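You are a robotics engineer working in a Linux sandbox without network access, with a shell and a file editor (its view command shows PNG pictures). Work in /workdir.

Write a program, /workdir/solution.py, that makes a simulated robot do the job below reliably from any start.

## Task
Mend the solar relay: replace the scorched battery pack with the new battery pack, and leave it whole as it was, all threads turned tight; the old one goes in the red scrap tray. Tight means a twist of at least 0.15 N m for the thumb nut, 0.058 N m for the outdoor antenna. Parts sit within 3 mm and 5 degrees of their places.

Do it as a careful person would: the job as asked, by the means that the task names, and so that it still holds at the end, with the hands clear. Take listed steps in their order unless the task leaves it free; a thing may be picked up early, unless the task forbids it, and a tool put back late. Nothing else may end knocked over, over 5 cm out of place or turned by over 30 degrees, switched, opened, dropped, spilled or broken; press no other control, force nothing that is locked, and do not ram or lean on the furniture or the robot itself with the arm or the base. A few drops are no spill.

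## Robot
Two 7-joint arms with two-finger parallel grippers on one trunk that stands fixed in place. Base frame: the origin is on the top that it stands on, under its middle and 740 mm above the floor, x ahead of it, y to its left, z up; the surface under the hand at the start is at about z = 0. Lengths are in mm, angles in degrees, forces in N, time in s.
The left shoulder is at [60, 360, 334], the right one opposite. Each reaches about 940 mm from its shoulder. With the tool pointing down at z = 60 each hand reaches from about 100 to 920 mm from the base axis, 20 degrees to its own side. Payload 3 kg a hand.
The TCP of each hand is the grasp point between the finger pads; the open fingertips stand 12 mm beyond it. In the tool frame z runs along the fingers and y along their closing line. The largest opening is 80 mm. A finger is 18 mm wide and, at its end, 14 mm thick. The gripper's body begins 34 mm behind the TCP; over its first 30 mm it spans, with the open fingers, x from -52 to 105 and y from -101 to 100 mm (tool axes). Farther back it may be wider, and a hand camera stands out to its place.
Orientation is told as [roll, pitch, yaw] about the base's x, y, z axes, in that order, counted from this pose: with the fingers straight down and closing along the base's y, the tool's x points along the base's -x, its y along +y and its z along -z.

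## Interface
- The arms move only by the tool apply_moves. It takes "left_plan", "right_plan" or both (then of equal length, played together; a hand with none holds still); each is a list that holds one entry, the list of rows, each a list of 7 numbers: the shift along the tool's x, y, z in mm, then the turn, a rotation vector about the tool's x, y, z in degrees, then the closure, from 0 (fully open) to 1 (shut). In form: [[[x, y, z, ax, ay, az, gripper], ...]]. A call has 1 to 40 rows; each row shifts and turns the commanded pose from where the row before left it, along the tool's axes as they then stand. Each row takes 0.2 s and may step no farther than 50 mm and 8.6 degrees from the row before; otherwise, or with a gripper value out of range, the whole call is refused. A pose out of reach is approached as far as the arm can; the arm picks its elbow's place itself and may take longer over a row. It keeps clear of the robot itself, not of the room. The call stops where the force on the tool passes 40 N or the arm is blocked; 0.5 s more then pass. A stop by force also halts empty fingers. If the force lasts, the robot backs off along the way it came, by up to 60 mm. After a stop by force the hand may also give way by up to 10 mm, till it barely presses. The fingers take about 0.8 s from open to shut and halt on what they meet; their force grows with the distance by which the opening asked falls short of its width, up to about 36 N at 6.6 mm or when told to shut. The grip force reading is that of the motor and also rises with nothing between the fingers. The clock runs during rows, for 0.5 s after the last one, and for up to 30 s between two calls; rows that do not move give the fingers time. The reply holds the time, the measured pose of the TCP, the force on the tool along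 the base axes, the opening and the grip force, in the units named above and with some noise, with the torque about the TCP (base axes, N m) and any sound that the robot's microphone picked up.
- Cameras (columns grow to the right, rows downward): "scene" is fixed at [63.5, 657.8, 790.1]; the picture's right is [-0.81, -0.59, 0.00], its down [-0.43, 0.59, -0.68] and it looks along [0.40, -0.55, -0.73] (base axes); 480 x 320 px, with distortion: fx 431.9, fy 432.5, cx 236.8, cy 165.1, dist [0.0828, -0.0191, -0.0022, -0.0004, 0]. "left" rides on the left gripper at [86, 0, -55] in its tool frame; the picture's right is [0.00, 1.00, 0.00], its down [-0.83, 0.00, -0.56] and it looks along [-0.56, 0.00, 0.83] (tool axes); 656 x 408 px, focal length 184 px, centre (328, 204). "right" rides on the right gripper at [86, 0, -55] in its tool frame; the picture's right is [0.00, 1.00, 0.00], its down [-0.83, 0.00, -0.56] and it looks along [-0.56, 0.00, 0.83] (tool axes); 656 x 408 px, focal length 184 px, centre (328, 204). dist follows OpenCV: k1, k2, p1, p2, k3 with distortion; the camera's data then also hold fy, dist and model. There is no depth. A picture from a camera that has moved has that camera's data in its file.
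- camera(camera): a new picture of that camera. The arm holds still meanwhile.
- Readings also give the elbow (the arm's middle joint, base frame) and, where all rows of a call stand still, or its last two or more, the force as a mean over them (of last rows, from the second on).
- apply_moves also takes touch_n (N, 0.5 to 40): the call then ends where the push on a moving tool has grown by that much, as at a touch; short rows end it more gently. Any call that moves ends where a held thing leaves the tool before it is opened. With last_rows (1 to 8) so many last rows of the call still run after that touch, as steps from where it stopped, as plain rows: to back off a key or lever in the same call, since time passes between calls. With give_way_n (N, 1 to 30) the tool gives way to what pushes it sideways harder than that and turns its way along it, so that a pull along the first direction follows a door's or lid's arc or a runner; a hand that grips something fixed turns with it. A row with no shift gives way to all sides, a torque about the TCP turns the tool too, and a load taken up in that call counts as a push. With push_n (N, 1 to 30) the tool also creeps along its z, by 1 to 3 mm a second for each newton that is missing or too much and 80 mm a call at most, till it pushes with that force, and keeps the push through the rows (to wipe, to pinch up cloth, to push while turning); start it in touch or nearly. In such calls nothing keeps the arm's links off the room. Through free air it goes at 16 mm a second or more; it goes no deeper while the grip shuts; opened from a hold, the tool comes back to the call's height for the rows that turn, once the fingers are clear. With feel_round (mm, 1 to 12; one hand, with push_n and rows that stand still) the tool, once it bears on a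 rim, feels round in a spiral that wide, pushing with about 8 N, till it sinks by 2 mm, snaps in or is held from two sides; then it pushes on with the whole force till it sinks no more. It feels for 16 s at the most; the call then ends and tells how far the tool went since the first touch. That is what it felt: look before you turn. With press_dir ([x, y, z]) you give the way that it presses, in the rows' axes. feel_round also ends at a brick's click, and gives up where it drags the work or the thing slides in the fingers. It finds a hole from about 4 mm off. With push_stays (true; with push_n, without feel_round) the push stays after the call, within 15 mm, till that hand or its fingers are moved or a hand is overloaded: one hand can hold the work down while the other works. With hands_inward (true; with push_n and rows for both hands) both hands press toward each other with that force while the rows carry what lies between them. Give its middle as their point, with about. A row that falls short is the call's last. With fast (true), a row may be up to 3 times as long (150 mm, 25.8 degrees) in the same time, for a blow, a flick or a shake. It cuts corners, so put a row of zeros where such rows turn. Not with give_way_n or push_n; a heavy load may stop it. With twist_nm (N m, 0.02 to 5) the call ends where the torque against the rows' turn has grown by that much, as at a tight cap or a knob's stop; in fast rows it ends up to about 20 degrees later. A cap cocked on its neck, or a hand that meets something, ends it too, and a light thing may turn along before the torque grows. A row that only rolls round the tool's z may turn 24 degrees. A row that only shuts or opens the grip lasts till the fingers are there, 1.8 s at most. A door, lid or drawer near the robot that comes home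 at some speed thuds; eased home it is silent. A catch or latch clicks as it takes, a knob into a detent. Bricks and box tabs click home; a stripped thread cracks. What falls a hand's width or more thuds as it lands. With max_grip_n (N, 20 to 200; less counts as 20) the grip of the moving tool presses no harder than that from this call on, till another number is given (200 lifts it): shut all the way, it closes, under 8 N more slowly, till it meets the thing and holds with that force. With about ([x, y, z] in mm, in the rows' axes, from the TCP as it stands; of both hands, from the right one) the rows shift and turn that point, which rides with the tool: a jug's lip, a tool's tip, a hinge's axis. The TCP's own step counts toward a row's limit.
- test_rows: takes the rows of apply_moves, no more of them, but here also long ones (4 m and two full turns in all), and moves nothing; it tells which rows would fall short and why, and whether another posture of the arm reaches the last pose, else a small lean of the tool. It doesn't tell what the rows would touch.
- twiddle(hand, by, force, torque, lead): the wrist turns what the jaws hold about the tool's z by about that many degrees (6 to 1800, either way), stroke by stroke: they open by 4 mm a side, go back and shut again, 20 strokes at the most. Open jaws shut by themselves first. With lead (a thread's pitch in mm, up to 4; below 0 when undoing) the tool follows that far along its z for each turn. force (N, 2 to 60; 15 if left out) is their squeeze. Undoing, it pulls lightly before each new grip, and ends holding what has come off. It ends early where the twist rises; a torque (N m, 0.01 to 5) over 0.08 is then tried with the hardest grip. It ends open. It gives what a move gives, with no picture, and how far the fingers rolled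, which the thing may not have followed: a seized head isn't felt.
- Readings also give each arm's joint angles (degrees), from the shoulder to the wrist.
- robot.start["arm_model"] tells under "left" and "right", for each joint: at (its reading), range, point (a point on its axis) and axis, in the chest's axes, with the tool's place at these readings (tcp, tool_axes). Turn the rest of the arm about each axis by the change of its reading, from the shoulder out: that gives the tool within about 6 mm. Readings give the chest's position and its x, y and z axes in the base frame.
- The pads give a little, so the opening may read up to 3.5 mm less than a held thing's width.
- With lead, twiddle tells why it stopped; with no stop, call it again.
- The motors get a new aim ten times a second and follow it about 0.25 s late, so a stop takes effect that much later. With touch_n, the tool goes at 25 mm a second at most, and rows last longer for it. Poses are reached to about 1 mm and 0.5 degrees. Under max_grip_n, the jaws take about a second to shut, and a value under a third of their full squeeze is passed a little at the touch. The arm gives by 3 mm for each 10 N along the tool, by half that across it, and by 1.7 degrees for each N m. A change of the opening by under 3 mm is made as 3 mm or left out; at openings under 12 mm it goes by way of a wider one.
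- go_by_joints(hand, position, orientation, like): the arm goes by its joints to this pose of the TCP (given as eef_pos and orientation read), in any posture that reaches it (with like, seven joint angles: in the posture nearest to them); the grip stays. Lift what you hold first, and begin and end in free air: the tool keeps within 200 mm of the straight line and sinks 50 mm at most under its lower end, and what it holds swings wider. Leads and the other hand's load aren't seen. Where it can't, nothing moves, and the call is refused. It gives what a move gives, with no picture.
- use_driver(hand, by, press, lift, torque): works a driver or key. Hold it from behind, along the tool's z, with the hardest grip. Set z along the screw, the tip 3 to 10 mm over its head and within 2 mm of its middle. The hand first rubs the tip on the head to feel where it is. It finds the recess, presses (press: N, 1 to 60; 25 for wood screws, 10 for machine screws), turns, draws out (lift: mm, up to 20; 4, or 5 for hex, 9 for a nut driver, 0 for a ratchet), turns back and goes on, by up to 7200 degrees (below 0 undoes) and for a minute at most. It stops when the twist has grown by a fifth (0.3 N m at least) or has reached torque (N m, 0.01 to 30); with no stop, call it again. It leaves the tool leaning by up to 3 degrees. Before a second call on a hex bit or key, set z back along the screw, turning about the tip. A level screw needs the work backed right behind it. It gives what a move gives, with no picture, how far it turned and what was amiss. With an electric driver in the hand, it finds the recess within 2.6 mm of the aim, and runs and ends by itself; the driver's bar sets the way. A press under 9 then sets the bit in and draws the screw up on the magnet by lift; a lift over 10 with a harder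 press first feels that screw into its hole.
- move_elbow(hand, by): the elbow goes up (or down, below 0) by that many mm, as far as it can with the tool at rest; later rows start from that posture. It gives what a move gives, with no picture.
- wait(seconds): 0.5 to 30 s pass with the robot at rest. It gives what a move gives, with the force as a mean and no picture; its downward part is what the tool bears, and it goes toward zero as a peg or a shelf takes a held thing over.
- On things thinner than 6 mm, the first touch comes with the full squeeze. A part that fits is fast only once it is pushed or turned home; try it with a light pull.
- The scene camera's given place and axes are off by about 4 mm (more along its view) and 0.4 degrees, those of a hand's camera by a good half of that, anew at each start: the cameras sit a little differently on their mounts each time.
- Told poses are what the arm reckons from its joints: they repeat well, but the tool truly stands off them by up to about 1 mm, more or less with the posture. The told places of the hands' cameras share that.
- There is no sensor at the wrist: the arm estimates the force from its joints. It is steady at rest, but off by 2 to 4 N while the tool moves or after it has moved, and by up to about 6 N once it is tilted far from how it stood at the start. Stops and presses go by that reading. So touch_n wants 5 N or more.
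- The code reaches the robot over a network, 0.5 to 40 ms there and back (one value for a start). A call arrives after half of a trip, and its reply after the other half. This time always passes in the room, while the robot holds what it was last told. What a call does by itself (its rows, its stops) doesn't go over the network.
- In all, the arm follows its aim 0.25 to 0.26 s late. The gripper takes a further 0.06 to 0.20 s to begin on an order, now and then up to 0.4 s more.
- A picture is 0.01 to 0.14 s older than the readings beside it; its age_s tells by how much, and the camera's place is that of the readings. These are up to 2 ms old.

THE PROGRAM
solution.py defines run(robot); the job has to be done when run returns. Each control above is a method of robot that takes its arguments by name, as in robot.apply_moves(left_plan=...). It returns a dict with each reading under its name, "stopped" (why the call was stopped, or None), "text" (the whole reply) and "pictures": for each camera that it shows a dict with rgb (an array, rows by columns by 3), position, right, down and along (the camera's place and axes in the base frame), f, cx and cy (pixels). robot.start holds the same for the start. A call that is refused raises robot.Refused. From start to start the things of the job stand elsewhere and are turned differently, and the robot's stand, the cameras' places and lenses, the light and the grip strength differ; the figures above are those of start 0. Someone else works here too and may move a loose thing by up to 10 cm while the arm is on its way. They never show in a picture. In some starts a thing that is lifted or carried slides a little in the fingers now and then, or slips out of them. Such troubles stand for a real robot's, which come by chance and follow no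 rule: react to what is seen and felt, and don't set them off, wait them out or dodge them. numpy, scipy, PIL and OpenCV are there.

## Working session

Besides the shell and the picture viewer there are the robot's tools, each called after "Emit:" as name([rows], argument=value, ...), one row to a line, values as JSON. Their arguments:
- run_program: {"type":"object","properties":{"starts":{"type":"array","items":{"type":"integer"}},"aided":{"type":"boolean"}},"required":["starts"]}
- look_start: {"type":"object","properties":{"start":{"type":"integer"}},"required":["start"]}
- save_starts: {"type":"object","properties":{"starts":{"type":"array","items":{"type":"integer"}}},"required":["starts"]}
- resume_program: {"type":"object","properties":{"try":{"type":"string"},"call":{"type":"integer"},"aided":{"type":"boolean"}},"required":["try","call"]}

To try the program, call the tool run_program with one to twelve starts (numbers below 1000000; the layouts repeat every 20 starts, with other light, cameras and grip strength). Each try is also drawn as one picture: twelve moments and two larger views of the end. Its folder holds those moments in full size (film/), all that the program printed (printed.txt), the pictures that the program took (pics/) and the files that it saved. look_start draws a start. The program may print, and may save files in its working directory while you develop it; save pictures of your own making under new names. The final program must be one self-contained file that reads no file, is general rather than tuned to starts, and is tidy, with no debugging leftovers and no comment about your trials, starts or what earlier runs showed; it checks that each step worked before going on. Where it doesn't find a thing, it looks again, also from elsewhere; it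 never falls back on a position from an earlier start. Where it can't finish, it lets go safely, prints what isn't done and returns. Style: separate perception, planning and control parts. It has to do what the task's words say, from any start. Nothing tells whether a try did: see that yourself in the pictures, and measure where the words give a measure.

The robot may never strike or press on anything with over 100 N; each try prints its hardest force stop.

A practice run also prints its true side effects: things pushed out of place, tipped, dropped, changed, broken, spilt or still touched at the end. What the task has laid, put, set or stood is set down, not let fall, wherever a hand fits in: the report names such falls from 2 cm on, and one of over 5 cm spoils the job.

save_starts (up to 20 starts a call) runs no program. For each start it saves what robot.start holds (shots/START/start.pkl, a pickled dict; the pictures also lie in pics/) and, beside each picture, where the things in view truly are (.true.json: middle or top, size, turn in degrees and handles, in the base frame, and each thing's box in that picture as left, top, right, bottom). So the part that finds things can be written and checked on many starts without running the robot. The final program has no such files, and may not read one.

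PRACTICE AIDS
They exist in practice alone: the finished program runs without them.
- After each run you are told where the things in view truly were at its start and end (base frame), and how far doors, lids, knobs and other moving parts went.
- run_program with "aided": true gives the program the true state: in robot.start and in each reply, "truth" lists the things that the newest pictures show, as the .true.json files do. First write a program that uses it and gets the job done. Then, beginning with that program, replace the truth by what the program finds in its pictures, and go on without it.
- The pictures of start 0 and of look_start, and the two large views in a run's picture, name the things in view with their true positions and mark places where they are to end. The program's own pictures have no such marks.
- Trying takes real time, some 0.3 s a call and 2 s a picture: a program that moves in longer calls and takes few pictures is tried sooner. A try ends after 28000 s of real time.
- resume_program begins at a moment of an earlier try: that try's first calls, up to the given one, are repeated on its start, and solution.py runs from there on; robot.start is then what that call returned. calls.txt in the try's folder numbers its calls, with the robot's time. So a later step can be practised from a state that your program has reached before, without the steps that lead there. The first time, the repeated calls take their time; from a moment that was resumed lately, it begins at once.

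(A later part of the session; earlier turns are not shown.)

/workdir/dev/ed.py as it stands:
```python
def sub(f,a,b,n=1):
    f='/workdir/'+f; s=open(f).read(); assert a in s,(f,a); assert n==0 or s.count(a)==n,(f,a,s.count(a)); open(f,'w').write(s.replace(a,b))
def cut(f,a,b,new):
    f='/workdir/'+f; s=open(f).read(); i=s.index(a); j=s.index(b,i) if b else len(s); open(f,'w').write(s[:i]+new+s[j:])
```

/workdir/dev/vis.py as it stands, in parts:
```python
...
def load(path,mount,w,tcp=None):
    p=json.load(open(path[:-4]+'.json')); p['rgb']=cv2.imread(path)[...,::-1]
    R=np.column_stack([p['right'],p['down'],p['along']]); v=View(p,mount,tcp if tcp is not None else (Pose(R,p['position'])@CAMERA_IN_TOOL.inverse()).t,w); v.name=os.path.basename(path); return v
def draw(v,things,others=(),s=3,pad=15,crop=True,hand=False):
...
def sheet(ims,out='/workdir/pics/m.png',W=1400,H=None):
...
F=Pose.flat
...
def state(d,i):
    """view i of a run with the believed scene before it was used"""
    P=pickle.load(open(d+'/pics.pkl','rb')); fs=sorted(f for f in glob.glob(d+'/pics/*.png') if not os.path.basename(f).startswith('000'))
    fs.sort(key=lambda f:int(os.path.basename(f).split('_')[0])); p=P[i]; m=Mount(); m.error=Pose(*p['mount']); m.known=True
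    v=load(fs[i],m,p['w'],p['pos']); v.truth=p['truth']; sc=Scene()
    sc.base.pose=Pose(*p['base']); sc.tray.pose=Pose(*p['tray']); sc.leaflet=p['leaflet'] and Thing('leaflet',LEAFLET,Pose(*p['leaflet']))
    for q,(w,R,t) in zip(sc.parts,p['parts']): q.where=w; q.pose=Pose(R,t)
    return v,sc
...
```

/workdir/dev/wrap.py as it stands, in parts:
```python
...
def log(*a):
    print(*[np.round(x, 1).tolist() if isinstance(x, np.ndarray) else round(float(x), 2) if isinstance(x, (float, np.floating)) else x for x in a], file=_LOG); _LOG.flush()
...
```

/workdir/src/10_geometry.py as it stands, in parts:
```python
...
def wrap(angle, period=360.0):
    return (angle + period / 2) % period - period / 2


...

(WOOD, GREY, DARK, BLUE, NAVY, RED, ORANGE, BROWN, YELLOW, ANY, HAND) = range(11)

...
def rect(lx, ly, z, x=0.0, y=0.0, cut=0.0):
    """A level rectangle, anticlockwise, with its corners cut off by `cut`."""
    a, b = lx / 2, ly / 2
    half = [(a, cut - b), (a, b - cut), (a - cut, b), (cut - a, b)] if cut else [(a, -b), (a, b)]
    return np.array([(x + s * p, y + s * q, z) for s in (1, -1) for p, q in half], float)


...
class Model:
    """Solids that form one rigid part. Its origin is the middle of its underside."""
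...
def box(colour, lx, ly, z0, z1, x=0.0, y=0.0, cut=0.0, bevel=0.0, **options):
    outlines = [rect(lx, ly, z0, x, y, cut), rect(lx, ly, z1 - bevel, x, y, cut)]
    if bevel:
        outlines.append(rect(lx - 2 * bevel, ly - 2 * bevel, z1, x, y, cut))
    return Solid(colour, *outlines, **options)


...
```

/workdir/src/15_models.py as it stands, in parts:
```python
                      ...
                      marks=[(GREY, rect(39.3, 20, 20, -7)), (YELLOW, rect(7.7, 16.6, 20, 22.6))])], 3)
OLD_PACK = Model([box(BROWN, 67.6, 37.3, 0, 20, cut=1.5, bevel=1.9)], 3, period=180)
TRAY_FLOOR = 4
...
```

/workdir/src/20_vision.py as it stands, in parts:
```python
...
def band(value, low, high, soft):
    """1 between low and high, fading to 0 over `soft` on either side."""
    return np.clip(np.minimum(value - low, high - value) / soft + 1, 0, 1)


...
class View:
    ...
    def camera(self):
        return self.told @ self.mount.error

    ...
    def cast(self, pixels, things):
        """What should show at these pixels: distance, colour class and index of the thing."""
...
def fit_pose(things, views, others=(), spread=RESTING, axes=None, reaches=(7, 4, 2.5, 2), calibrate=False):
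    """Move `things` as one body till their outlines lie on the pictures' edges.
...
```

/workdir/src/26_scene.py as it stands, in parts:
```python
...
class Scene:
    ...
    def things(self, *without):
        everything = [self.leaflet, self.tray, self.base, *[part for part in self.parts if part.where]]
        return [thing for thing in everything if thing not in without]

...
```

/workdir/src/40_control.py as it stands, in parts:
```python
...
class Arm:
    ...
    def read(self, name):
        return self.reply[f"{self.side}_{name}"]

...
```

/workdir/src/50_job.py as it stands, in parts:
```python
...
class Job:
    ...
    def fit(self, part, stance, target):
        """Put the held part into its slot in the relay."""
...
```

```bash
cd /workdir && cat > dev/ev.sh <<'EOF'
#!/bin/sh
# notable events of a run
for d in "$@"; do echo "--- $d"; awk '/^=====/{s=$0;p=0} /RETRY|LOST|BLOCKED|TROUBLE|NOT SEATED|locate|settled (astray|studs)|refused|pick (blocked|missed)|make room|REFUSED|twist |  weak [^h]|Traceback|thud|crack/{if(!p){print s;p=1};print substr($0,1,170)}' $d/log.txt | uniq | head -${N:-24}; done
EOF
chmod +x dev/ev.sh; N=16 dev/ev.sh runs/033_start200 runs/033_start201 runs/033_start204 runs/033_start206 runs/033_start213 runs/033_start208 runs/033_start209
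```

```text
--- runs/033_start200
===== 9 old pack tray call 246 t 364
  weak old pack 0.14
  locate old pack 0.09 [353.9, -5.7, 18.7] 90.0 free 0.08 92.17
   locate old pack q 0.24 e 0.46 n 69 moved [-16.8, 269.7, 23.2] -21.7 tilt 140.1 ERR [-16.4, 261.8, 5.5] 2.7 tilt 0
  weak thumb nut 0.36
  locate old pack 0.52 [398.0, -248.4, 4.0] 0.0 free 0.52 0.87
   locate old pack q 0.52 e 0.85 n 166 moved [0.9, 0.2, 0.0] 9.4 tilt 0.0 ERR [-0.0, -1.4, 0.0] 0.4 tilt 0
  locate old pack 0.33 [398.1, -247.2, 4.0] 0.0 free 0.39 1.11
   locate old pack q 0.33 e 0.7 n 187 moved [0.1, 1.2, 0.0] 3.1 tilt 0.0 ERR [0.1, -0.2, 0.0] 0.1 tilt 0
RETRY old pack
===== 16 thumb nut relay call 413 t 634
  weak thumb nut 0.44
#475 tw r 754.6 417.4 98.7 81.5 | 0.0 0.0 1.8 F 0.69 -0.07 -0.8 T -0.1 w 38.1 J -4 48 by=700 force=15 torqu=0.195 lead=1.0 fingers rolled: 312.0 strokes: 4 stopped: the t
   twist thumb nut -0.11 0.06
#484 tw r 774.7 417.7 99.4 81.3 | 0.0 -0.1 84.6 F 0.22 -1.18 -1.52 T -0.11 w 39.2 J 13 -24 by=700 force=15 torqu=0.195 lead=1.0 fingers rolled: 2.0 strokes: 2 stopped: th
   twist thumb nut 0.06 0.11
--- runs/033_start201
===== 9 old pack tray call 252 t 382
  weak old pack 0.36
===== 16 thumb nut relay call 362 t 526
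#424 tw r 646.0 243.2 146.2 81.8 | 0.0 -0.2 116.7 F 0.34 0.73 -0.86 T 0.06 w 38.1 J 14 -38 by=700 force=15 torqu=0.195 lead=1.0 fingers rolled: 209.0 strokes: 4 stopped: 
   twist thumb nut 0.19 0.18
#433 tw r 664.0 242.9 145.0 81.7 | 0.0 -0.3 112.1 F 0.47 0.73 2.41 T 0.04 w 38.1 J 14 -34 by=700 force=15 torqu=0.195 lead=1.0 fingers rolled: 2.0 strokes: 2 stopped: the
   twist thumb nut 0.17 0.18
===== 17 thumb nut relay call 440 t 670
#502 tw r 791.1 209.7 64.1 81.8 | -0.1 0.6 114.9 F -0.22 -0.32 -0.88 T 0.17 w 38.1 J 9 -38 by=700 force=15 torqu=0.195 lead=1.0 fingers rolled: 235.0 strokes: 4 stopped: 
   twist thumb nut 0.06 0.03
#511 tw r 809.5 209.6 64.2 81.5 | 0.0 0.0 110.6 F -0.78 -0.02 -0.74 T 0.1 w 38.1 J 10 -35 by=700 force=15 torqu=0.195 lead=1.0 fingers rolled: 2.0 strokes: 2 stopped: the
   twist thumb nut 0.27 0.19
===== 18 antenna relay call 518 t 816
#554 tw r 890.8 277.8 158.9 138.0 | -0.1 0.3 120.9 F 1.59 0.47 -1.03 T 0.11 w 17.7 J 22 -45 by=700 force=15 torqu=0.09380000000000001 lead=1.0 fingers rolled: 205.0 strok
   twist antenna 0.18 0.08
--- runs/033_start204
===== 9 old pack tray call 303 t 409
  weak old pack 0.13
  locate old pack 0.46 [510.2, -96.7, 4.0] 0.0 free 0.46 2.65
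   locate old pack q 0.46 e 0.86 n 216 moved [-0.4, 0.6, 0.0] 1.8 tilt 0.0 ERR [-0.8, -0.7, 0.0] -0.2 tilt 0
  locate old pack 0.22 [510.6, -97.3, 4.0] 0.0 free 0.33 0.47
   locate old pack q 0.33 e 0.73 n 220 moved [-0.1, 0.2, 1.0] 0.3 tilt 0.5 ERR [-0.9, -0.5, 1.0] 0.0 tilt 0
RETRY old pack
===== 13 sleeve relay call 398 t 562
   way refused
===== 16 thumb nut relay call 450 t 630
#502 tw r 737.3 192.6 103.9 81.4 | 0.1 -0.3 118.1 F 1.75 0.49 -0.93 T 0.1 w 38.1 J -2 -46 by=700 force=15 torqu=0.195 lead=1.0 fingers rolled: 235.0 strokes: 4 stopped: t
   twist thumb nut 0.24 0.09
#511 tw r 756.4 192.6 104.1 81.3 | 0.0 -0.2 110.2 F 2.13 -1.4 -1.25 T 0.04 w 38.1 J -3 -38 by=700 force=15 torqu=0.195 lead=1.0 fingers rolled: 2.0 strokes: 2 stopped: th
   twist thumb nut 0.28 0.13
#520 tw r 775.6 192.4 103.3 80.9 | 0.0 -0.1 105.3 F 1.57 -0.78 -1.73 T 0.0 w 39.2 J -2 -33 by=700 force=15 torqu=0.195 lead=1.0 fingers rolled: 14.0 strokes: 2 stopped: t
   twist thumb nut 0.31 0.28
--- runs/033_start206
===== 9 old pack tray call 247 t 372
  weak old pack 0.22
  locate old pack 0.4 [364.4, -175.7, 4.0] 0.0 free 0.41 1.24
   locate old pack q 0.4 e 0.88 n 191 moved [-0.3, 0.4, 0.0] -1.8 tilt 0.0 ERR [-0.6, 0.3, 0.0] 0.2 tilt 0
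  locate old pack 0.39 [364.4, -175.7, 4.0] 0.0 free 0.41 0.4
   locate old pack q 0.39 e 0.77 n 203 moved [0.0, -0.0, 0.0] -1.2 tilt 0.0 ERR [-0.6, 0.3, 0.0] -0.2 tilt 0
RETRY old pack
===== 16 thumb nut relay call 394 t 582
#446 tw r 694.5 355.4 101.8 81.2 | 0.0 0.1 98.2 F -1.07 -1.76 1.51 T -0.02 w 38.9 J 13 -33 by=700 force=15 torqu=0.195 lead=1.0 fingers rolled: 235.0 strokes: 4 stopped: 
   twist thumb nut 0.24 0.23
===== 17 thumb nut relay call 453 t 700
#505 tw r 813.0 315.0 24.3 82.4 | 0.0 -0.3 -1.3 F 0.78 0.0 2.4 T -0.15 w 38.1 J -18 49 by=700 force=15 torqu=0.195 lead=1.0 fingers rolled: 318.0 strokes: 4 stopped: the 
   twist thumb nut 0.07 0.11
#514 tw r 834.3 314.8 24.5 81.0 | 0.0 -0.1 83.0 F -0.62 -0.99 -0.3 T -0.03 w 39.0 J -2 -28 by=700 force=15 torqu=0.195 lead=1.0 fingers rolled: 17.0 strokes: 2 stopped: t
   twist thumb nut 0.15 0.2
===== 18 antenna relay call 521 t 840
--- runs/033_start213
===== 4 cover table call 165 t 266
== make room antenna
===== 16 thumb nut relay call 399 t 570
#451 tw r 681.6 310.0 128.0 82.3 | 0.0 0.4 94.5 F 1.06 0.62 1.17 T -0.03 w 39.1 J 6 -28 by=700 force=15 torqu=0.195 lead=1.0 fingers rolled: 234.0 strokes: 4 stopped: the
   twist thumb nut -0.19 0.02
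#460 tw r 701.9 310.1 128.7 81.5 | -0.1 0.0 84.9 F 1.9 -0.55 1.79 T -0.09 w 39.1 J 6 -18 by=700 force=15 torqu=0.195 lead=1.0 fingers rolled: 22.0 strokes: 2 stopped: the
   twist thumb nut 0.16 0.29
===== 17 thumb nut relay call 467 t 708
#519 tw r 821.0 248.9 65.4 81.5 | -0.1 0.3 113.1 F 1.23 -0.16 1.44 T 0.0 w 38.1 J 10 -41 by=700 force=15 torqu=0.195 lead=1.0 fingers rolled: 234.0 strokes: 4 stopped: th
   twist thumb nut -0.09 0.14
#528 tw r 839.4 248.5 65.7 81.1 | -0.2 -0.1 104.3 F 0.4 -0.43 0.78 T -0.06 w 38.1 J 10 -33 by=700 force=15 torqu=0.195 lead=1.0 fingers rolled: 1.0 strokes: 2 stopped: th
   twist thumb nut 0.02 0.22
===== 18 antenna relay call 535 t 845
#571 tw r 919.2 352.3 123.6 138.3 | 0.1 0.2 109.2 F 2.27 -1.54 0.4 T 0.07 w 17.6 J 19 -43 by=700 force=15 torqu=0.09380000000000001 lead=1.0 fingers rolled: 205.0 strokes
   twist antenna -0.19 0.04
#580 tw r 937.5 351.9 124.7 138.1 | 0.0 0.1 103.5 F 1.95 -1.43 3.37 T -0.17 w 17.6 J 18 -37 by=700 force=15 torqu=0.09380000000000001 lead=1.0 fingers rolled: 1.0 strokes
--- runs/033_start208
===== 10 new pack relay call 263 t 392
   way refused
RETRY new pack
===== 16 thumb nut relay call 408 t 576
#460 tw r 691.8 380.8 211.1 81.2 | 0.0 0.1 112.9 F 0.81 0.2 0.34 T -0.08 w 38.1 J 7 -48 by=700 force=15 torqu=0.195 lead=1.0 fingers rolled: 225.0 strokes: 4 stopped: the
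   twist thumb nut 0.16 0.17
#469 tw r 713.9 380.9 210.4 81.2 | 0.1 -0.2 44.0 F 1.69 0.04 0.24 T -0.03 w 38.1 J -4 14 by=700 force=15 torqu=0.195 lead=1.0 fingers rolled: 61.0 strokes: 3 stopped: the
   twist thumb nut 0.13 0.13
#478 tw r 732.8 381.5 211.4 82.0 | 0.0 0.0 97.8 F 0.37 -0.94 1.26 T -0.02 w 38.1 J 8 -33 by=700 force=15 torqu=0.195 lead=1.0 fingers rolled: 2.0 strokes: 2 stopped: the 
   twist thumb nut 0.23 0.24
===== 17 thumb nut relay call 485 t 740
  weak thumb nut 0.5
#537 tw r 849.4 380.8 122.9 81.3 | 0.0 0.3 88.2 F 1.02 0.32 1.48 T 0.03 w 39.0 J 11 -25 by=700 force=15 torqu=0.195 lead=1.0 fingers rolled: 235.0 strokes: 4 stopped: the
   twist thumb nut 0.24 0.27
===== 18 antenna relay call 544 t 856
#580 tw r 931.2 407.6 236.5 137.9 | 0.2 -0.1 100.6 F 1.28 -0.56 2.03 T -0.02 w 17.6 J 18 -32 by=700 force=15 torqu=0.09380000000000001 lead=1.0 fingers rolled: 232.0 stro
--- runs/033_start209
===== 3 thumb nut table call 116 t 192
  weak thumb nut 0.38
===== 10 new pack relay call 265 t 393
RETRY new pack
LOST new pack
  locate new pack 0.54 [175.2, -18.2, 0.0] 0.0 free 0.8 8.19
   locate new pack q 0.8 e 0.97 n 365 moved [-7.3, 26.0, -26.7] -0.7 tilt 8.2 ERR [-0.6, -0.0, -0.7] -0.1 tilt 8
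  settled astray [177.5, -19.9, 4.4] 8.19
  locate new pack 0.22 [174.3, -19.9, 0.0] 0.0 free 0.75 8.12
   locate new pack q 0.75 e 0.91 n 403 moved [-0.2, 0.2, 1.3] 2.5 tilt 8.1 ERR [-0.8, 0.1, 0.6] 0.1 tilt 8
  settled astray [177.3, -19.7, 5.7] 8.12
===== 16 thumb nut relay call 527 t 780
  weak thumb nut 0.49
#580 tw l 890.8 231.3 -86.2 81.7 | 0.2 0.4 -117.6 F 2.11 -0.9 -1.08 T 0.06 w 38.1 J 128 -81 by=700 force=15 torqu=0.195 lead=1.0 fingers rolled: 222.0 strokes: 4 stopped:
   twist thumb nut 0.16 0.09
#589 tw l 909.8 229.9 -87.6 81.5 | 0.0 0.1 -126.9 F 1.3 -1.36 0.09 T 0.12 w 39.0 J 129 -89 by=700 force=15 torqu=0.195 lead=1.0 fingers rolled: 2.0 strokes: 2 stopped: th
```

```bash
cd /workdir && N=22 dev/ev.sh runs/033_start202 runs/033_start205 runs/033_start207 runs/033_start217 runs/033_start218
```

```text
--- runs/033_start202
===== 9 old pack tray call 247 t 381
  weak old pack 0.15
  locate old pack 0.1 [311.2, -116.0, 18.6] 90.0 free 0.06 96.77
   locate old pack q 0.2 e 0.5 n 42 moved [206.1, 232.5, 36.1] 7.8 tilt 53.9 ERR [208.1, 239.1, 32.0] -83.0 tilt 0
  weak tray 0.43
  weak thumb nut 0.47
  locate old pack 0.1 [337.2, -116.8, -0.0] 0.0 free 0.09 18.03
   locate old pack q 0.19 e 0.26 n 174 moved [35.0, 61.4, 1.1] -11.4 tilt 81.4 ERR [26.9, 53.5, -7.4] -6.4 tilt 0
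  locate old pack 0.07 [47.7, 12.6, 0.0] 0.0 free 0.07 14.9
   locate old pack q 0.12 e 0.37 n 54 moved [0.1, 189.4, 92.5] 11.1 tilt 85.2 ERR [-11.0, 185.7, 83.3] -39.2 tilt 0
  weak tray 0.49
  locate old pack 0.06 [159.8, -374.7, 33.8] 90.0 free 0.03 86.87
   locate old pack q 0.2 e 0.53 n 64 moved [70.4, 141.5, 60.8] -3.6 tilt 139.4 ERR [71.6, 135.0, 43.2] -25.7 tilt 0
  weak thumb nut 0.46
  locate old pack 0.08 [545.8, 103.3, 33.8] 90.0 free 0.05 90.69
   locate old pack q 0.11 e 0.22 n 174 moved [243.4, 287.6, 39.1] 0.7 tilt 94.5 ERR [243.8, 277.2, 28.4] 57.6 tilt 0
  locate old pack 0.01 [766.6, -404.8, 18.6] 90.0 free 0.01 89.87
   locate old pack q 0.14 e 0.38 n 112 moved [30.9, 186.1, -9.2] 25.8 tilt 31.9 ERR [26.7, 190.1, -10.7] -82.5 tilt 0
TROUBLE the old pack is not to be found
--- runs/033_start205
===== 4 cover table call 165 t 270
LOST cover
  weak relay 0.02
  weak thumb nut 0.47
  locate cover 0.82 [332.9, 184.3, 10.2] 0.08 free 0.82 0.09
   locate cover q 0.82 e 0.88 n 567 moved [-0.9, -0.5, -78.3] 0.2 tilt 0.1 ERR [-0.2, 0.4, 0.7] -0.3 tilt 0
  settled studs [332.9, 184.3, 10.2] 0.08
  locate cover 0.81 [333.0, 184.4, 9.9] 0.01 free 0.81 0.01
   locate cover q 0.81 e 0.86 n 525 moved [0.1, 0.0, -0.3] 0.2 tilt 0.0 ERR [-0.0, 0.4, 0.4] -0.4 tilt 0
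  settled studs [333.0, 184.4, 9.9] 0.01
===== 10 new pack relay call 291 t 419
== make room thumb nut
  weak thumb nut 0.43
RETRY new pack
LOST new pack
  weak thumb nut 0.46
  locate new pack 0.54 [348.8, 166.6, 10.0] 0.0 free 0.82 10.15
   locate new pack q 0.82 e 0.96 n 388 moved [14.7, -18.5, -10.7] 0.7 tilt 10.1 ERR [-0.3, 0.2, 0.3] 0.4 tilt 10
  settled astray [346.5, 168.5, 13.4] 10.15
  locate new pack 0.43 [348.7, 166.6, 10.0] 0.0 free 0.85 10.82
   locate new pack q 0.85 e 0.96 n 361 moved [-0.1, -0.0, -0.4] 0.6 tilt 10.8 ERR [-0.3, 0.1, -0.2] 0.3 tilt 10
  settled astray [346.4, 168.4, 13.0] 10.82
--- runs/033_start207
===== 2 thumb nut table call 64 t 104
  weak thumb nut 0.43
===== 3 thumb nut table call 119 t 200
  weak thumb nut 0.44
===== 4 cover table call 173 t 294
   way refused
RETRY cover
   way refused
RETRY cover
===== 9 old pack tray call 261 t 404
   way refused
RETRY old pack
   way refused
RETRY old pack
TROUBLE there is no place for the old pack
== make room old pack
  weak old pack 0.17
  locate old pack 0.41 [459.3, 291.2, -0.0] 0.0 free 0.45 5.73
   locate old pack q 0.41 e 0.49 n 59 moved [79.3, 223.2, -0.0] -14.9 tilt 0.0 ERR [79.3, 224.2, -0.0] -81.9 tilt 0
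  locate old pack 0.08 [480.4, 288.4, 18.6] 90.0 free 0.05 89.43
   locate old pack q 0.08 e 0.1 n 97 moved [21.0, -2.9, 18.6] -8.4 tilt 90.0
  locate old pack 0.09 [393.4, 53.3, -0.0] 0.0 free 0.08 8.49
--- runs/033_start217
===== 9 old pack tray call 247 t 368
  weak tray 0.41
  weak old pack 0.09
  locate old pack 0.21 [364.4, -324.0, 18.7] 90.0 free 0.3 91.83
   locate old pack q 0.3 e 0.4 n 205 moved [60.7, -26.9, 1.4] 0.0 tilt 91.8 ERR [66.9, -26.8, -8.9] -61.9 tilt 0
  weak thumb nut 0.44
  locate old pack 0.12 [342.6, -50.1, -0.0] 0.0 free 0.13 2.48
   locate old pack q 0.24 e 0.71 n 24 moved [-7.3, 128.7, 105.7] -26.1 tilt 129.4 ERR [-7.8, 135.6, 89.3] -82.5 tilt 0
  locate old pack 0.04 [282.6, 146.9, 18.6] 90.0 free 0.03 87.82
   locate old pack q 0.1 e 0.29 n 87 moved [15.1, 354.9, 58.6] -6.1 tilt 45.0
  weak tray 0.5
  locate old pack 0.21 [383.7, -287.3, 18.6] 90.0 free 0.27 75.53
   locate old pack q 0.27 e 0.33 n 151 moved [76.3, 12.1, -1.4] 0.0 tilt 75.5 ERR [62.8, 11.9, -8.9] -62.1 tilt 0
  locate old pack 0.05 [499.9, 29.4, 18.6] 90.0 free 0.08 90.14
   locate old pack q 0.12 e 0.3 n 80 moved [43.8, 275.4, 17.4] 10.9 tilt 95.3 ERR [49.9, 275.0, 6.5] -70.1 tilt 0
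  locate old pack 0.09 [720.5, 1.6, 18.7] 90.0 free 0.07 97.84
   locate old pack q 0.28 e 0.34 n 91 moved [155.8, 175.1, 7.6] 6.2 tilt 108.3 ERR [161.4, 175.8, -5.6] -54.5 tilt 0
TROUBLE the old pack is not to be found
--- runs/033_start218
===== 2 thumb nut table call 59 t 85
  weak thumb nut 0.4
===== 5 board table call 182 t 291
== make room antenna
TROUBLE the board could not be moved
```

```bash
cd /workdir && cat dev/vis.py; sed -n 1,130p src/20_vision.py
```

```text
import json,glob,sys,os
import numpy as np, cv2
G=globals()
for f in sorted(glob.glob('/workdir/src/*.py')): exec(open(f).read(),G)
def log(*a): print(*a)
def report(tag,name,fit,thing): print(tag,name,f'q{fit.quality:.2f} e{fit.edges:.2f} a{fit.area:.2f} n{fit.count}',fit.pose.t-thing.pose.t,round(fit.pose.tilt,1))
def load(path,mount,w,tcp=None):
    p=json.load(open(path[:-4]+'.json')); p['rgb']=cv2.imread(path)[...,::-1]
    R=np.column_stack([p['right'],p['down'],p['along']]); v=View(p,mount,tcp if tcp is not None else (Pose(R,p['position'])@CAMERA_IN_TOOL.inverse()).t,w); v.name=os.path.basename(path); return v
def draw(v,things,others=(),s=3,pad=15,crop=True,hand=False):
    im=cv2.resize((np.clip(v.image,0,1)*255).astype(np.uint8),None,fx=s,fy=s,interpolation=cv2.INTER_CUBIC)
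    pts,pix,nr,col=outline(v,things,others)
    if hand:
        g=np.mgrid[0:656:3,0:408:3].reshape(2,-1).T.astype(float); c=v.cast(g,[])[1]
        for q in g[c==HAND]: cv2.circle(im,tuple(((q+.5)*s).astype(int)),1,(255,0,255),-1)
    if len(pix):
        off,conf=trace(v,pix,nr,col,2.5)
        for q,o,c in zip(pix,off,conf):
            cv2.circle(im,tuple(np.rint(((q+.5)*s-.5)*16).astype(int)),18,(0,255,0) if abs(o)<.9 and c>.25 else (255,0,255) if c>.25 else (0,255,255),-1,cv2.LINE_AA,4)
    if crop:
        c=np.clip(v.project(np.vstack([t.pose@t.model.corners for t in things])),0,v.size-1)
        lo=np.maximum(c.min(0)-pad,0).astype(int)*s; hi=(c.max(0)+pad).astype(int)*s
        im=im[lo[1]:hi[1],lo[0]:hi[0]]
    return np.ascontiguousarray(im[::-1,::-1])
def sheet(ims,out='/workdir/pics/m.png',W=1400,H=None):
    if H: ims=[cv2.resize(i,None,fx=min(H/i.shape[0],W/i.shape[1]),fy=min(H/i.shape[0],W/i.shape[1]),interpolation=cv2.INTER_AREA) for i in ims]
    x=y=h=0; pl=[]
    for i in ims:
        if x+i.shape[1]>W and x: x=0; y+=h; h=0
        pl.append((x,y)); x+=i.shape[1]+3; h=max(h,i.shape[0]+3)
    S=np.zeros((y+h,max(a+i.shape[1] for (a,b),i in zip(pl,ims)),3),np.uint8)
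    for (a,b),i in zip(pl,ims): S[b:b+i.shape[0],a:a+i.shape[1]]=i
    cv2.imwrite(out,S[...,::-1])
def ortho(v,pose,z,lx,ly,s=6):
    X,Y=np.meshgrid(np.arange(-lx*s/2,lx*s/2)/s,-np.arange(-ly*s/2,ly*s/2)/s)
    px=v.project(pose@np.stack([X,Y,np.full(X.shape,z)],-1)).astype(np.float32)
    im=(np.clip(cv2.remap(v.image,px,None,cv2.INTER_CUBIC),0,1)*255).astype(np.uint8)
    for k in range(-int(lx/20)*10,int(lx/2)+1,10):
        for j in range(-int(ly/20)*10,int(ly/2)+1,10): cv2.circle(im,(int(lx*s/2+k*s),int(ly*s/2-j*s)),3 if k==0 or j==0 else 1,(0,255,0),-1)
    return im

import pickle,time
np.set_printoptions(precision=1,suppress=True)
F=Pose.flat
def runviews(d,mounts=None):
    mounts=mounts or {'left':Mount(),'right':Mount()}
    P=pickle.load(open(d+'/pics.pkl','rb')); fs=sorted(f for f in glob.glob(d+'/pics/*.png') if not os.path.basename(f).startswith('000'))
    vs=[]
    for p,f in zip(P,fs):
        v=load(f,mounts[p['side']],p['w'],p['pos']); v.truth=p['truth']; v.side=p['side']; v.n=p['n']; vs.append(v)
    return vs
def state(d,i):
    """view i of a run with the believed scene before it was used"""
    P=pickle.load(open(d+'/pics.pkl','rb')); fs=sorted(f for f in glob.glob(d+'/pics/*.png') if not os.path.basename(f).startswith('000'))
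    fs.sort(key=lambda f:int(os.path.basename(f).split('_')[0])); p=P[i]; m=Mount(); m.error=Pose(*p['mount']); m.known=True
    v=load(fs[i],m,p['w'],p['pos']); v.truth=p['truth']; sc=Scene()
    sc.base.pose=Pose(*p['base']); sc.tray.pose=Pose(*p['tray']); sc.leaflet=p['leaflet'] and Thing('leaflet',LEAFLET,Pose(*p['leaflet']))
    for q,(w,R,t) in zip(sc.parts,p['parts']): q.where=w; q.pose=Pose(R,t)
    return v,sc
def held_views(d):
    P=pickle.load(open(d+'/pics.pkl','rb'))
    return [(i,[w for w,_,_ in p['parts']].index('hand')) for i,p in enumerate(P) if 'parts' in p and 'hand' in [w for w,_,_ in p['parts']]]
import io,zlib,base64
class _Un(pickle.Unpickler):
    def persistent_load(s,k): return G.get(k)
def step(d,i):
    j=Job.__new__(Job); j.__dict__.update(_Un(io.BytesIO(zlib.decompress(base64.b64decode(pickle.load(open(f'{d}/step{i}.pkl','rb'))[2])))).load()); return j
# =============================================================================
# Perception
# =============================================================================

WOOD_RGB = np.array([0.61, 0.50, 0.35], np.float32)


def band(value, low, high, soft):
    """1 between low and high, fading to 0 over `soft` on either side."""
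    return np.clip(np.minimum(value - low, high - value) / soft + 1, 0, 1)


def balance(rgb):
    """Remove colour cast and exposure, with the table's wood as the reference."""
    image = rgb.astype(np.float32) / 255
    hue, sat, val = cv2.split(cv2.cvtColor(image, cv2.COLOR_RGB2HSV))
    wood = (hue > 24) & (hue < 48) & (sat > 0.33) & (sat < 0.68) & (val > 0.25)
    if wood.mean() < 0.02:
        return image
    return image * (WOOD_RGB / np.median(image[wood], axis=0))


def classify(image):
    """How well each pixel fits each colour class, from 0 to 1."""
    hue, sat, val = cv2.split(cv2.cvtColor(image, cv2.COLOR_RGB2HSV))
    warm = wrap(hue)
    chroma = sat * val
    fit = np.zeros((HAND + 1, *hue.shape), np.float32)
    fit[WOOD] = band(warm, 29, 42, 5) * band(sat, 0.33, 0.55, 0.1) * band(val, 0.33, 9, 0.12)
    fit[GREY] = band(sat, -1, 0.17, 0.12) * band(val, 0.3, 9, 0.12)
    fit[DARK] = band(val, -1, 0.22, 0.12) * band(chroma, -1, 0.06, 0.05)
    fit[BLUE] = band(hue, 210, 235, 12) * band(sat, 0.5, 9, 0.2) * band(chroma, 0.11, 9, 0.06)
    fit[NAVY] = band(hue, 205, 260, 25) * band(chroma, 0.05, 0.22, 0.04) * band(val, -1, 0.45, 0.15)
    fit[RED] = band(warm, -15, 6, 7) * band(sat, 0.42, 9, 0.17)
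    fit[ORANGE] = band(warm, 14, 25, 5) * band(sat, 0.62, 9, 0.1)
    fit[BROWN] = band(warm, 15, 36, 8) * band(sat, 0.2, 0.55, 0.1) * band(val, -1, 0.4, 0.1)
    fit[YELLOW] = band(warm, 36, 55, 8) * band(sat, 0.5, 9, 0.25)
    return fit


class View:
    """One picture of a hand camera, with the hand that blocks part of it."""

    def __init__(self, picture, mount, tcp, opening):
        self.image = balance(picture["rgb"])
        self.fit = classify(self.image)
        axes = Rotation.from_matrix(np.column_stack([picture["right"], picture["down"], picture["along"]]))
        self.hand = Thing("hand", hand_model(opening), Pose(axes.as_matrix() @ CAMERA_IN_TOOL.R.T, tcp))
        self.told = self.hand.pose @ CAMERA_IN_TOOL
        self.focal = picture["f"]
        self.middle = np.array([picture["cx"], picture["cy"]]) - 0.5
        self.size = np.array(self.image.shape[1::-1])
        self.mount = mount

    @property
    def camera(self):
        return self.told @ self.mount.error

    def project(self, points):
        local = self.camera.inverse() @ points
        depth = np.maximum(local[..., 2:], 1.0)
        return local[..., :2] / depth * self.focal + self.middle

    def rays(self, pixels):
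        return unit(np.c_[(pixels - self.middle) / self.focal, np.ones(len(pixels))] @ self.camera.R.T)

    def contains(self, pixels, margin=0):
        return ((pixels >= margin) & (pixels <= self.size - 1 - margin)).all(-1)

    def fit_at(self, colours, pixels):
        index = np.clip(np.rint(pixels), 0, self.size - 1).astype(int)
        return self.fit[colours, index[..., 1], index[..., 0]]

    def cast(self, pixels, things):
        """What should show at these pixels: distance, colour class and index of the thing."""
        origin, rays = self.camera.t, self.rays(pixels)
        distance, colour, owner = np.full(len(rays), np.inf), np.full(len(rays), WOOD), np.full(len(rays), -1)
        for index, thing in enumerate([*things, self.hand]):
            start, local = thing.pose.inverse() @ origin, rays @ thing.pose.R
            for solid in thing.model.solids:
                to_centre = solid.centre - start
                near = np.flatnonzero(to_centre @ to_centre - (local @ to_centre) ** 2 < solid.radius ** 2)
                if not len(near):
                    continue
                reach, face = solid.hit(start, local[near])
                first = reach < distance[near]
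                seen = near[first]
                distance[seen], owner[seen] = reach[first], index
                colour[seen] = solid.colour_at(start + local[seen] * reach[first, None], face[first] == 1)
        return distance, colour, owner


class Mount:
    """How a camera truly sits, relative to the place that is told for it."""

    def __init__(self):
        self.error, self.known = Pose(), False

    def vector(self):
        return np.r_[self.error.t, Rotation.from_matrix(self.error.R).as_rotvec(degrees=True)]


def outline(view, things, others):
    """Points where `things` should show a change of colour, with their direction in the picture."""
    parts = []
    for thing in things:
        model = thing.model
        towards = thing.pose.inverse() @ view.camera.t - model.points
        rim = (towards * model.left).sum(1) * (towards * model.right).sum(1) < 0
        parts.append(np.c_[thing.pose @ model.points[rim], model.tangents[rim] @ thing.pose.R.T])
    points, tangents = np.hsplit(np.vstack(parts), 2)
    pixels = view.project(points)
    along = unit(view.project(points + 0.1 * tangents) - pixels)
    normals = np.c_[along[:, 1], -along[:, 0]]
    keep = view.contains(pixels, 4)
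    points, pixels, normals = points[keep], pixels[keep], normals[keep]
    sides = np.vstack([pixels - 0.6 * normals, pixels + 0.6 * normals])
    distance, colour, _ = [a.reshape(2, -1) for a in view.cast(sides, [*things, *others])]
    own = np.linalg.norm(points - view.camera.t, axis=1)
    keep = (distance.min(0) > own * 0.975 - 1) & (colour[0] != colour[1]) & (colour.max(0) != HAND)
    return points[keep], pixels[keep], normals[keep], colour[:, keep]


def trace(view, pixels, normals, colours, reach):
    """Find each expected change of colour along its normal: offset in pixels and confidence."""
    steps = np.arange(-reach - 2.5, reach + 2.75, 0.5)
    line = (pixels[:, None] + steps[:, None] * normals[:, None]).astype(np.float32)
    aside = 0.8 * np.c_[-normals[:, 1], normals[:, 0]].astype(np.float32)[:, None]
    profile = sum(cv2.remap(view.image, line + k * aside, None, cv2.INTER_LINEAR, borderMode=cv2.BORDER_REPLICATE)
                  for k in (-1, 0, 1)) / 3
```

```bash
cd /workdir && for s in 200 201 202 204 206 208 213 217; do awk '/===== 9/,/===== 10/' runs/033_start$s/log.txt | grep -B1 -m1 -E 'weak old|follow old' | tr '\n' ' ' | cut -c1-150; echo; done; ls runs/033_start202/pics | head -5
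```

```text
#262 pic 49   weak old pack 0.14 

#269 pic 50   weak old pack 0.36 

#264 pic 49   weak old pack 0.15 

#319 pic 49   weak old pack 0.13 

#263 pic 49   weak old pack 0.22 

#263 pic 49    follow old pack q 0.43 e 0.76 n 83 moved [0.7, 1.3, 0.0] -0.1 tilt 0.0 ERR [0.2, 0.9, 0.0] -0.5 tilt 0 

#277 pic 53    follow old pack q 0.47 e 0.77 n 70 moved [0.8, 5.6, 0.0] -0.9 tilt 0.0 ERR [0.6, 2.0, 0.0] -0.2 tilt 0 

#263 pic 49   weak old pack 0.09 

000_left.json
000_left.png
000_right.json
000_right.png
000_scene.json
```

```bash
cd /workdir && sed -n 131,252p src/20_vision.py; cat > /tmp/a.py <<'EOF'
exec(open('dev/vis.py').read())
ims=[]
for s,i in ((200,49),(201,50),(202,49),(204,49),(206,49),(208,49),(213,53),(217,49)):
    v,sc=state(f'runs/033_start{s}',i); p=sc.old_pack
    im=draw(v,[p],sc.things(p),s=3,pad=12); ims.append(im)
    g=np.mgrid[0:656:2,0:408:2].reshape(2,-1).T; _,c,o=v.cast(g.astype(float),[p,*sc.things(p)]); px=g[o==0]
    hsv=cv2.cvtColor(v.image,cv2.COLOR_RGB2HSV)[px[:,1],px[:,0]]; hsv[:,0]=wrap(hsv[:,0]); hsv[:,1:]*=100
    px=g[c==RED]; red=cv2.cvtColor(v.image,cv2.COLOR_RGB2HSV)[px[:,1],px[:,0]]; red[:,0]=wrap(red[:,0]); red[:,1:]*=100
    print(s,np.percentile(hsv,[10,50,90],axis=0).T.round().tolist(),np.percentile(red,[10,50,90],axis=0).T.round().tolist())
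    f=fit_pose([p],[v],sc.things(p)); print('   ',f.quality,f.edges,f.area)
sheet(ims,H=300)
EOF
python3 /tmp/a.py
```

```text
    change = profile[:, 6:-4] - profile[:, 4:-6]
    grey = change.mean(2, keepdims=True)
    strength = np.sqrt((grey ** 2).sum(2) + 3 * ((change - grey) ** 2).sum(2))
    lead = view.fit_at(colours[0][:, None], line) - view.fit_at(colours[1][:, None], line)
    right_way = np.clip(lead[:, 2:-8] - lead[:, 8:-2], 0, 1)
    offsets = steps[5:-5]
    peak = np.zeros(strength.shape, bool)
    peak[:, 1:-1] = (strength[:, 1:-1] >= strength[:, :-2]) & (strength[:, 1:-1] > strength[:, 2:])
    merit = peak * right_way * np.minimum(strength / 0.08, 1) * strength ** 0.25
    best = np.clip((merit * np.exp(-0.5 * (offsets / reach) ** 2)).argmax(1), 1, len(offsets) - 2)
    row = np.arange(len(best))
    before, here, after = (strength[row, best + k] for k in (-1, 0, 1))
    shift = np.clip(0.5 * (before - after) / np.minimum(before - 2 * here + after, -1e-6), -0.5, 0.5)
    confidence = (peak * right_way * np.minimum(strength / 0.08, 1))[row, best]
    return offsets[best] + 0.5 * shift, confidence


def sensitivity(view, points, normals, pivot):
    """Pixels along the normals per mm and degree of the thing (base axes) and of the mount."""
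    camera = view.camera
    local = camera.inverse() @ points
    slope = np.c_[normals, -(normals * local[:, :2]).sum(1) / local[:, 2]] * (view.focal / local[:, 2:])
    world = slope @ camera.R.T
    return np.c_[world, np.radians(np.cross(points - pivot, world)), -slope, -np.radians(np.cross(local, slope))]


class Fit:
    """The outcome of fitting: the move that lays the things on the picture, and how well."""

    def __init__(self, things, move, edges, count, area):
        self.move, self.edges, self.count, self.area = move, edges, count, area
        self.things = [thing.at(move @ thing.pose) for thing in things]
        self.pose = self.things[0].pose
        self.quality = edges * area * min(1.0, count / 12)


RESTING = (30, 30, 0.02, 0.02, 0.02, 30)
LOOSE = (30, 30, 3, 2, 2, 30)
FREE = (30, 30, 10, 8, 8, 30)
IN_HAND = (4, 0.6, 4, 1, 4, 1.5)
ROUND_IN_HAND = (0.25, 0.25, 3, 0.2, 0.3, 0.02)
MOUNT_SPREAD = np.array([2.5, 2.5, 3.5, 0.2, 0.2, 0.2])


def fit_pose(things, views, others=(), spread=RESTING, axes=None, reaches=(7, 4, 2.5, 2), calibrate=False):
    """Move `things` as one body till their outlines lie on the pictures' edges.

    spread: how far the body may be from its pose along and about `axes` (base axes if None).
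    calibrate: fit the camera's mount too, which takes views from several sides.
    """
    axes = np.eye(3) if axes is None else axes
    frame = np.kron(np.eye(2), axes)
    firm = np.r_[1 / np.square(spread), 1 / MOUNT_SPREAD ** 2 if calibrate else np.full(6, 1e12)]
    pivot, state, move = things[0].centre, np.zeros(12), Pose()
    mount = views[0].mount
    if calibrate:
        state[6:] = mount.vector()
    edges = count = 0
    for reach in reaches:
        rows, offsets, trust = [], [], []
        for view in views:
            points, pixels, normals, colours = outline(view, [t.at(move @ t.pose) for t in things], others)
            if len(points):
                offset, confidence = trace(view, pixels, normals, colours, reach)
                rows.append(sensitivity(view, points, normals, move @ pivot))
                offsets.append(offset)
                trust.append(confidence)
        if not rows:
            return Fit(things, move, 0, 0, 0)
        rows, offsets, trust = np.vstack(rows), np.concatenate(offsets), np.concatenate(trust)
        rows[:, :6] = rows[:, :6] @ frame
        count = len(offsets)
        noise = 0.3 * math.sqrt(max(1.0, count / (30 * len(views))))
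        step = np.zeros(12)
        for scale in np.geomspace(reach, max(0.5, reach / 5), 6):
            weight = trust / (1 + ((offsets - rows @ step) / scale) ** 2) ** 2 / noise ** 2
            step = np.linalg.solve(rows.T * weight @ rows + np.diag(firm), rows.T @ (weight * offsets) - firm * state)
        state += step
        R = turn(axes @ state[3:6])
        move = Pose(R, pivot + axes @ state[:3] - R @ pivot)
        if calibrate:
            mount.error = Pose(turn(state[9:]), state[6:9])
        edges = np.mean((np.abs(offsets - rows @ step) < 0.9) & (trust > 0.25))
    return Fit(things, move, edges, count, agreement([t.at(move @ t.pose) for t in things], views, others))


def fit_mount(things, views, others):
    return fit_pose(things, views, others, reaches=(9, 7, 5, 4, 3, 2, 2), calibrate=True)


def agreement(things, views, others=()):
    """How well the pictures show the colours that `things` should have, from 0 to 1."""
    total, count = np.zeros(HAND + 1), np.zeros(HAND + 1)
    corners = np.vstack([t.pose @ t.model.corners for t in things])
    for view in views:
        frame = np.clip(view.project(corners), 0, view.size - 1)
        low, high = frame.min(0), frame.max(0)
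        step = max(1.0, math.sqrt(np.prod(high - low) / 2500))
        pixels = np.mgrid[low[0]:high[0]:step, low[1]:high[1]:step].reshape(2, -1).T
        _, colour, owner = view.cast(pixels, [*things, *others])
        mine = (owner >= 0) & (owner < len(things)) & (colour < ANY)
        np.add.at(total, colour[mine], view.fit_at(colour[mine], pixels[mine]))
        np.add.at(count, colour[mine], 1)
    weight = np.sqrt(count)
    return float((total / np.maximum(count, 1)) @ weight / weight.sum()) if count.any() else 0.0


CAMERA_IN_TOOL = Pose(turn([0, -34.23, 0]) @ turn([0, 0, 90]), (85.7, 0, -54.2))


def hand_model(opening):
    """What the gripper hides from its own camera, a little oversize, in the tool frame."""
    solids = [box(HAND, 58, 220, -90, -32, traced=False)]
    for side in (1, -1):
        def cut(z, inner, outer):
            return rect(21, outer - inner, z, 0, side * (opening / 2 + (inner + outer) / 2))
        solids += [Solid(HAND, cut(-10, -1.5, 20), cut(13.5, -1.5, 16), traced=False),
                   Solid(HAND, cut(-26, 14, 38), cut(-8, 2, 20), traced=False),
                   Solid(HAND, cut(-36, 8, 42), cut(-22, 8, 36), traced=False)]
    return Model(solids)


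200 [[-125.0, 25.0, 43.0], [4.0, 16.0, 68.0], [20.0, 38.0, 59.0]] [[-1.0, 1.0, 4.0], [43.0, 56.0, 77.0], [20.0, 32.0, 45.0]]
    0.14283511216051245 0.5301204819277109 0.2694389615755121
201 [[17.0, 31.0, 44.0], [17.0, 41.0, 66.0], [16.0, 31.0, 52.0]] [[-0.0, 2.0, 6.0], [47.0, 60.0, 76.0], [20.0, 33.0, 63.0]]
    0.35656248235981414 0.5421686746987951 0.6576596896858794
202 [[-110.0, 25.0, 47.0], [4.0, 19.0, 79.0], [17.0, 39.0, 60.0]] [[-1.0, 2.0, 16.0], [47.0, 57.0, 81.0], [21.0, 33.0, 50.0]]
    0.15303062380331134 0.8554216867469879 0.1788949545869696
204 [[-136.0, 25.0, 48.0], [5.0, 15.0, 65.0], [24.0, 42.0, 69.0]] [[-4.0, -0.0, 6.0], [44.0, 57.0, 78.0], [20.0, 36.0, 54.0]]
    0.13380973558725698 0.6626506024096386 0.2019310555225878
206 [[10.0, 29.0, 44.0], [4.0, 23.0, 69.0], [20.0, 36.0, 59.0]] [[0.0, 2.0, 4.0], [46.0, 53.0, 80.0], [20.0, 34.0, 49.0]]
    0.2187229740325443 0.6265060240963856 0.34911551624425335
208 [[14.0, 29.0, 45.0], [13.0, 38.0, 65.0], [17.0, 31.0, 53.0]] [[-3.0, 1.0, 6.0], [42.0, 58.0, 77.0], [21.0, 34.0, 66.0]]
    0.42595326596523864 0.7590361445783133 0.5611765250018224
213 [[7.0, 30.0, 44.0], [16.0, 38.0, 56.0], [12.0, 33.0, 59.0]] [[-3.0, 1.0, 5.0], [44.0, 53.0, 76.0], [21.0, 32.0, 45.0]]
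    0.4707040155252903 0.7714285714285715 0.6101718719772281
217 [[-0.0, 27.0, 49.0], [5.0, 17.0, 80.0], [16.0, 46.0, 64.0]] [[-1.0, 2.0, 14.0], [46.0, 54.0, 86.0], [14.0, 34.0, 52.0]]
    0.0939860505632773 0.5352112676056338 0.17560551552612338
```

View /workdir/pics/m.png

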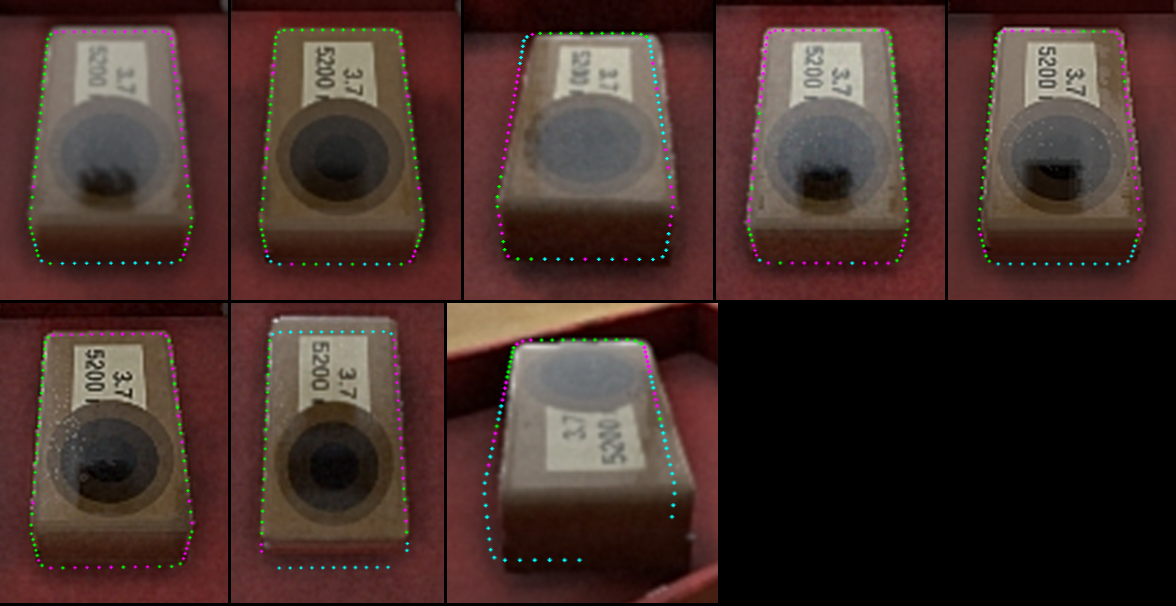

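```bash
cd /workdir && cat > /tmp/e.py <<'EOF'
exec(open('dev/ed.py').read())
sub('src/10_geometry.py','(WOOD, GREY, DARK, BLUE, NAVY, RED, ORANGE, BROWN, YELLOW, ANY, HAND) = range(11)','(WOOD, GREY, DARK, BLUE, NAVY, RED, ORANGE, BROWN, SOOT, YELLOW, ANY, HAND) = range(12)')
sub('src/20_vision.py','''    fit[BROWN] = band(warm, 15, 36, 8) * band(sat, 0.2, 0.55, 0.1) * band(val, -1, 0.4, 0.1)
''','''    fit[BROWN] = band(warm, 13, 36, 7) * band(sat, 0.2, 0.85, 0.1) * band(val, -1, 0.33, 0.1)
    fit[SOOT] = band(chroma, -1, 0.15, 0.05) * np.maximum(band(warm, 13, 50, 7), band(sat, -1, 0.25, 0.1))
''')
sub('src/15_models.py','OLD_PACK = Model([box(BROWN, 67.6, 37.3, 0, 20, cut=1.5, bevel=1.9)], 3, period=180)','OLD_PACK = Model([box(BROWN, 67.6, 37.3, 0, 20, cut=1.5, bevel=1.9, marks=[(SOOT, rect(64, 34, 20))])], 3, period=180)')
EOF
python3 /tmp/e.py; cat > /tmp/a.py <<'EOF'
exec(open('dev/vis.py').read())
def truth(v,key):
    return [t for t in v.truth if key in t['name'] and 'centre' in t]
for s in (200,202,204,206,207,217):
    d=f'runs/033_start{s}'; P=pickle.load(open(d+'/pics.pkl','rb')); out=[]
    for i,p in enumerate(P):
        if 'parts' not in p or p['parts'][8][0] in ('relay','hand'): continue
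        t=[t for t in p['truth'] if 'scorched' in t['name'] and 'centre' in t]
        if not t: continue
        v,sc=state(d,i); o=sc.old_pack; t=t[0]
        if np.linalg.norm(v.camera.t-t['centre'])>380: continue
        o.pose=F(*t['centre'][:2],t['centre'][2]-10,t['yaw']); f=fit_pose([o],[v],sc.things(o))
        if f.count>20: out.append(f'{i}:{f.edges:.2f}*{f.area:.2f}/{np.linalg.norm(f.pose.t-o.pose.t):.1f}')
        if len(out)>7: break
    print(s,*out)
EOF
python3 /tmp/a.py
```

```text
200 49:0.37*0.91/1.4 50:0.51*0.86/1.1 51:0.60*0.82/1.3 52:0.56*0.76/0.7 56:0.53*0.91/1.4 57:0.39*0.84/0.9 58:0.43*0.76/0.8 63:0.48*0.95/1.7
202 49:0.63*0.86/0.3 50:0.67*0.83/1.0 51:0.49*0.75/0.5 52:0.66*0.78/0.7 53:0.67*0.88/0.8 54:0.56*0.59/1.6 55:0.56*0.75/1.0 59:0.56*0.76/0.2
204 49:0.54*0.86/1.2 50:0.62*0.83/1.7 51:0.58*0.77/0.6 52:0.64*0.69/1.2 53:0.53*0.68/1.2 54:0.54*0.80/0.6 55:0.53*0.82/1.9 77:0.39*0.71/0.8
206 49:0.48*0.88/1.5 50:0.67*0.80/1.3 51:0.63*0.80/1.1 52:0.68*0.79/0.6 53:0.53*0.78/0.6 54:0.62*0.83/1.4 55:0.60*0.84/1.5 68:0.74*0.69/1.7
207 49:0.26*0.83/2.7 50:0.25*0.86/8.0 51:0.41*0.86/1.6 52:0.43*0.82/2.0 53:0.57*0.92/0.6 54:0.78*0.96/2.2 56:0.25*0.88/4.6 57:0.20*0.79/5.5
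217 49:0.52*0.89/2.0 50:0.57*0.92/2.2 51:0.47*0.82/1.4 52:0.47*0.84/1.6 59:0.50*0.85/1.8 60:0.45*0.82/1.1 61:0.64*0.91/1.7 65:0.56*0.85/2.2
```

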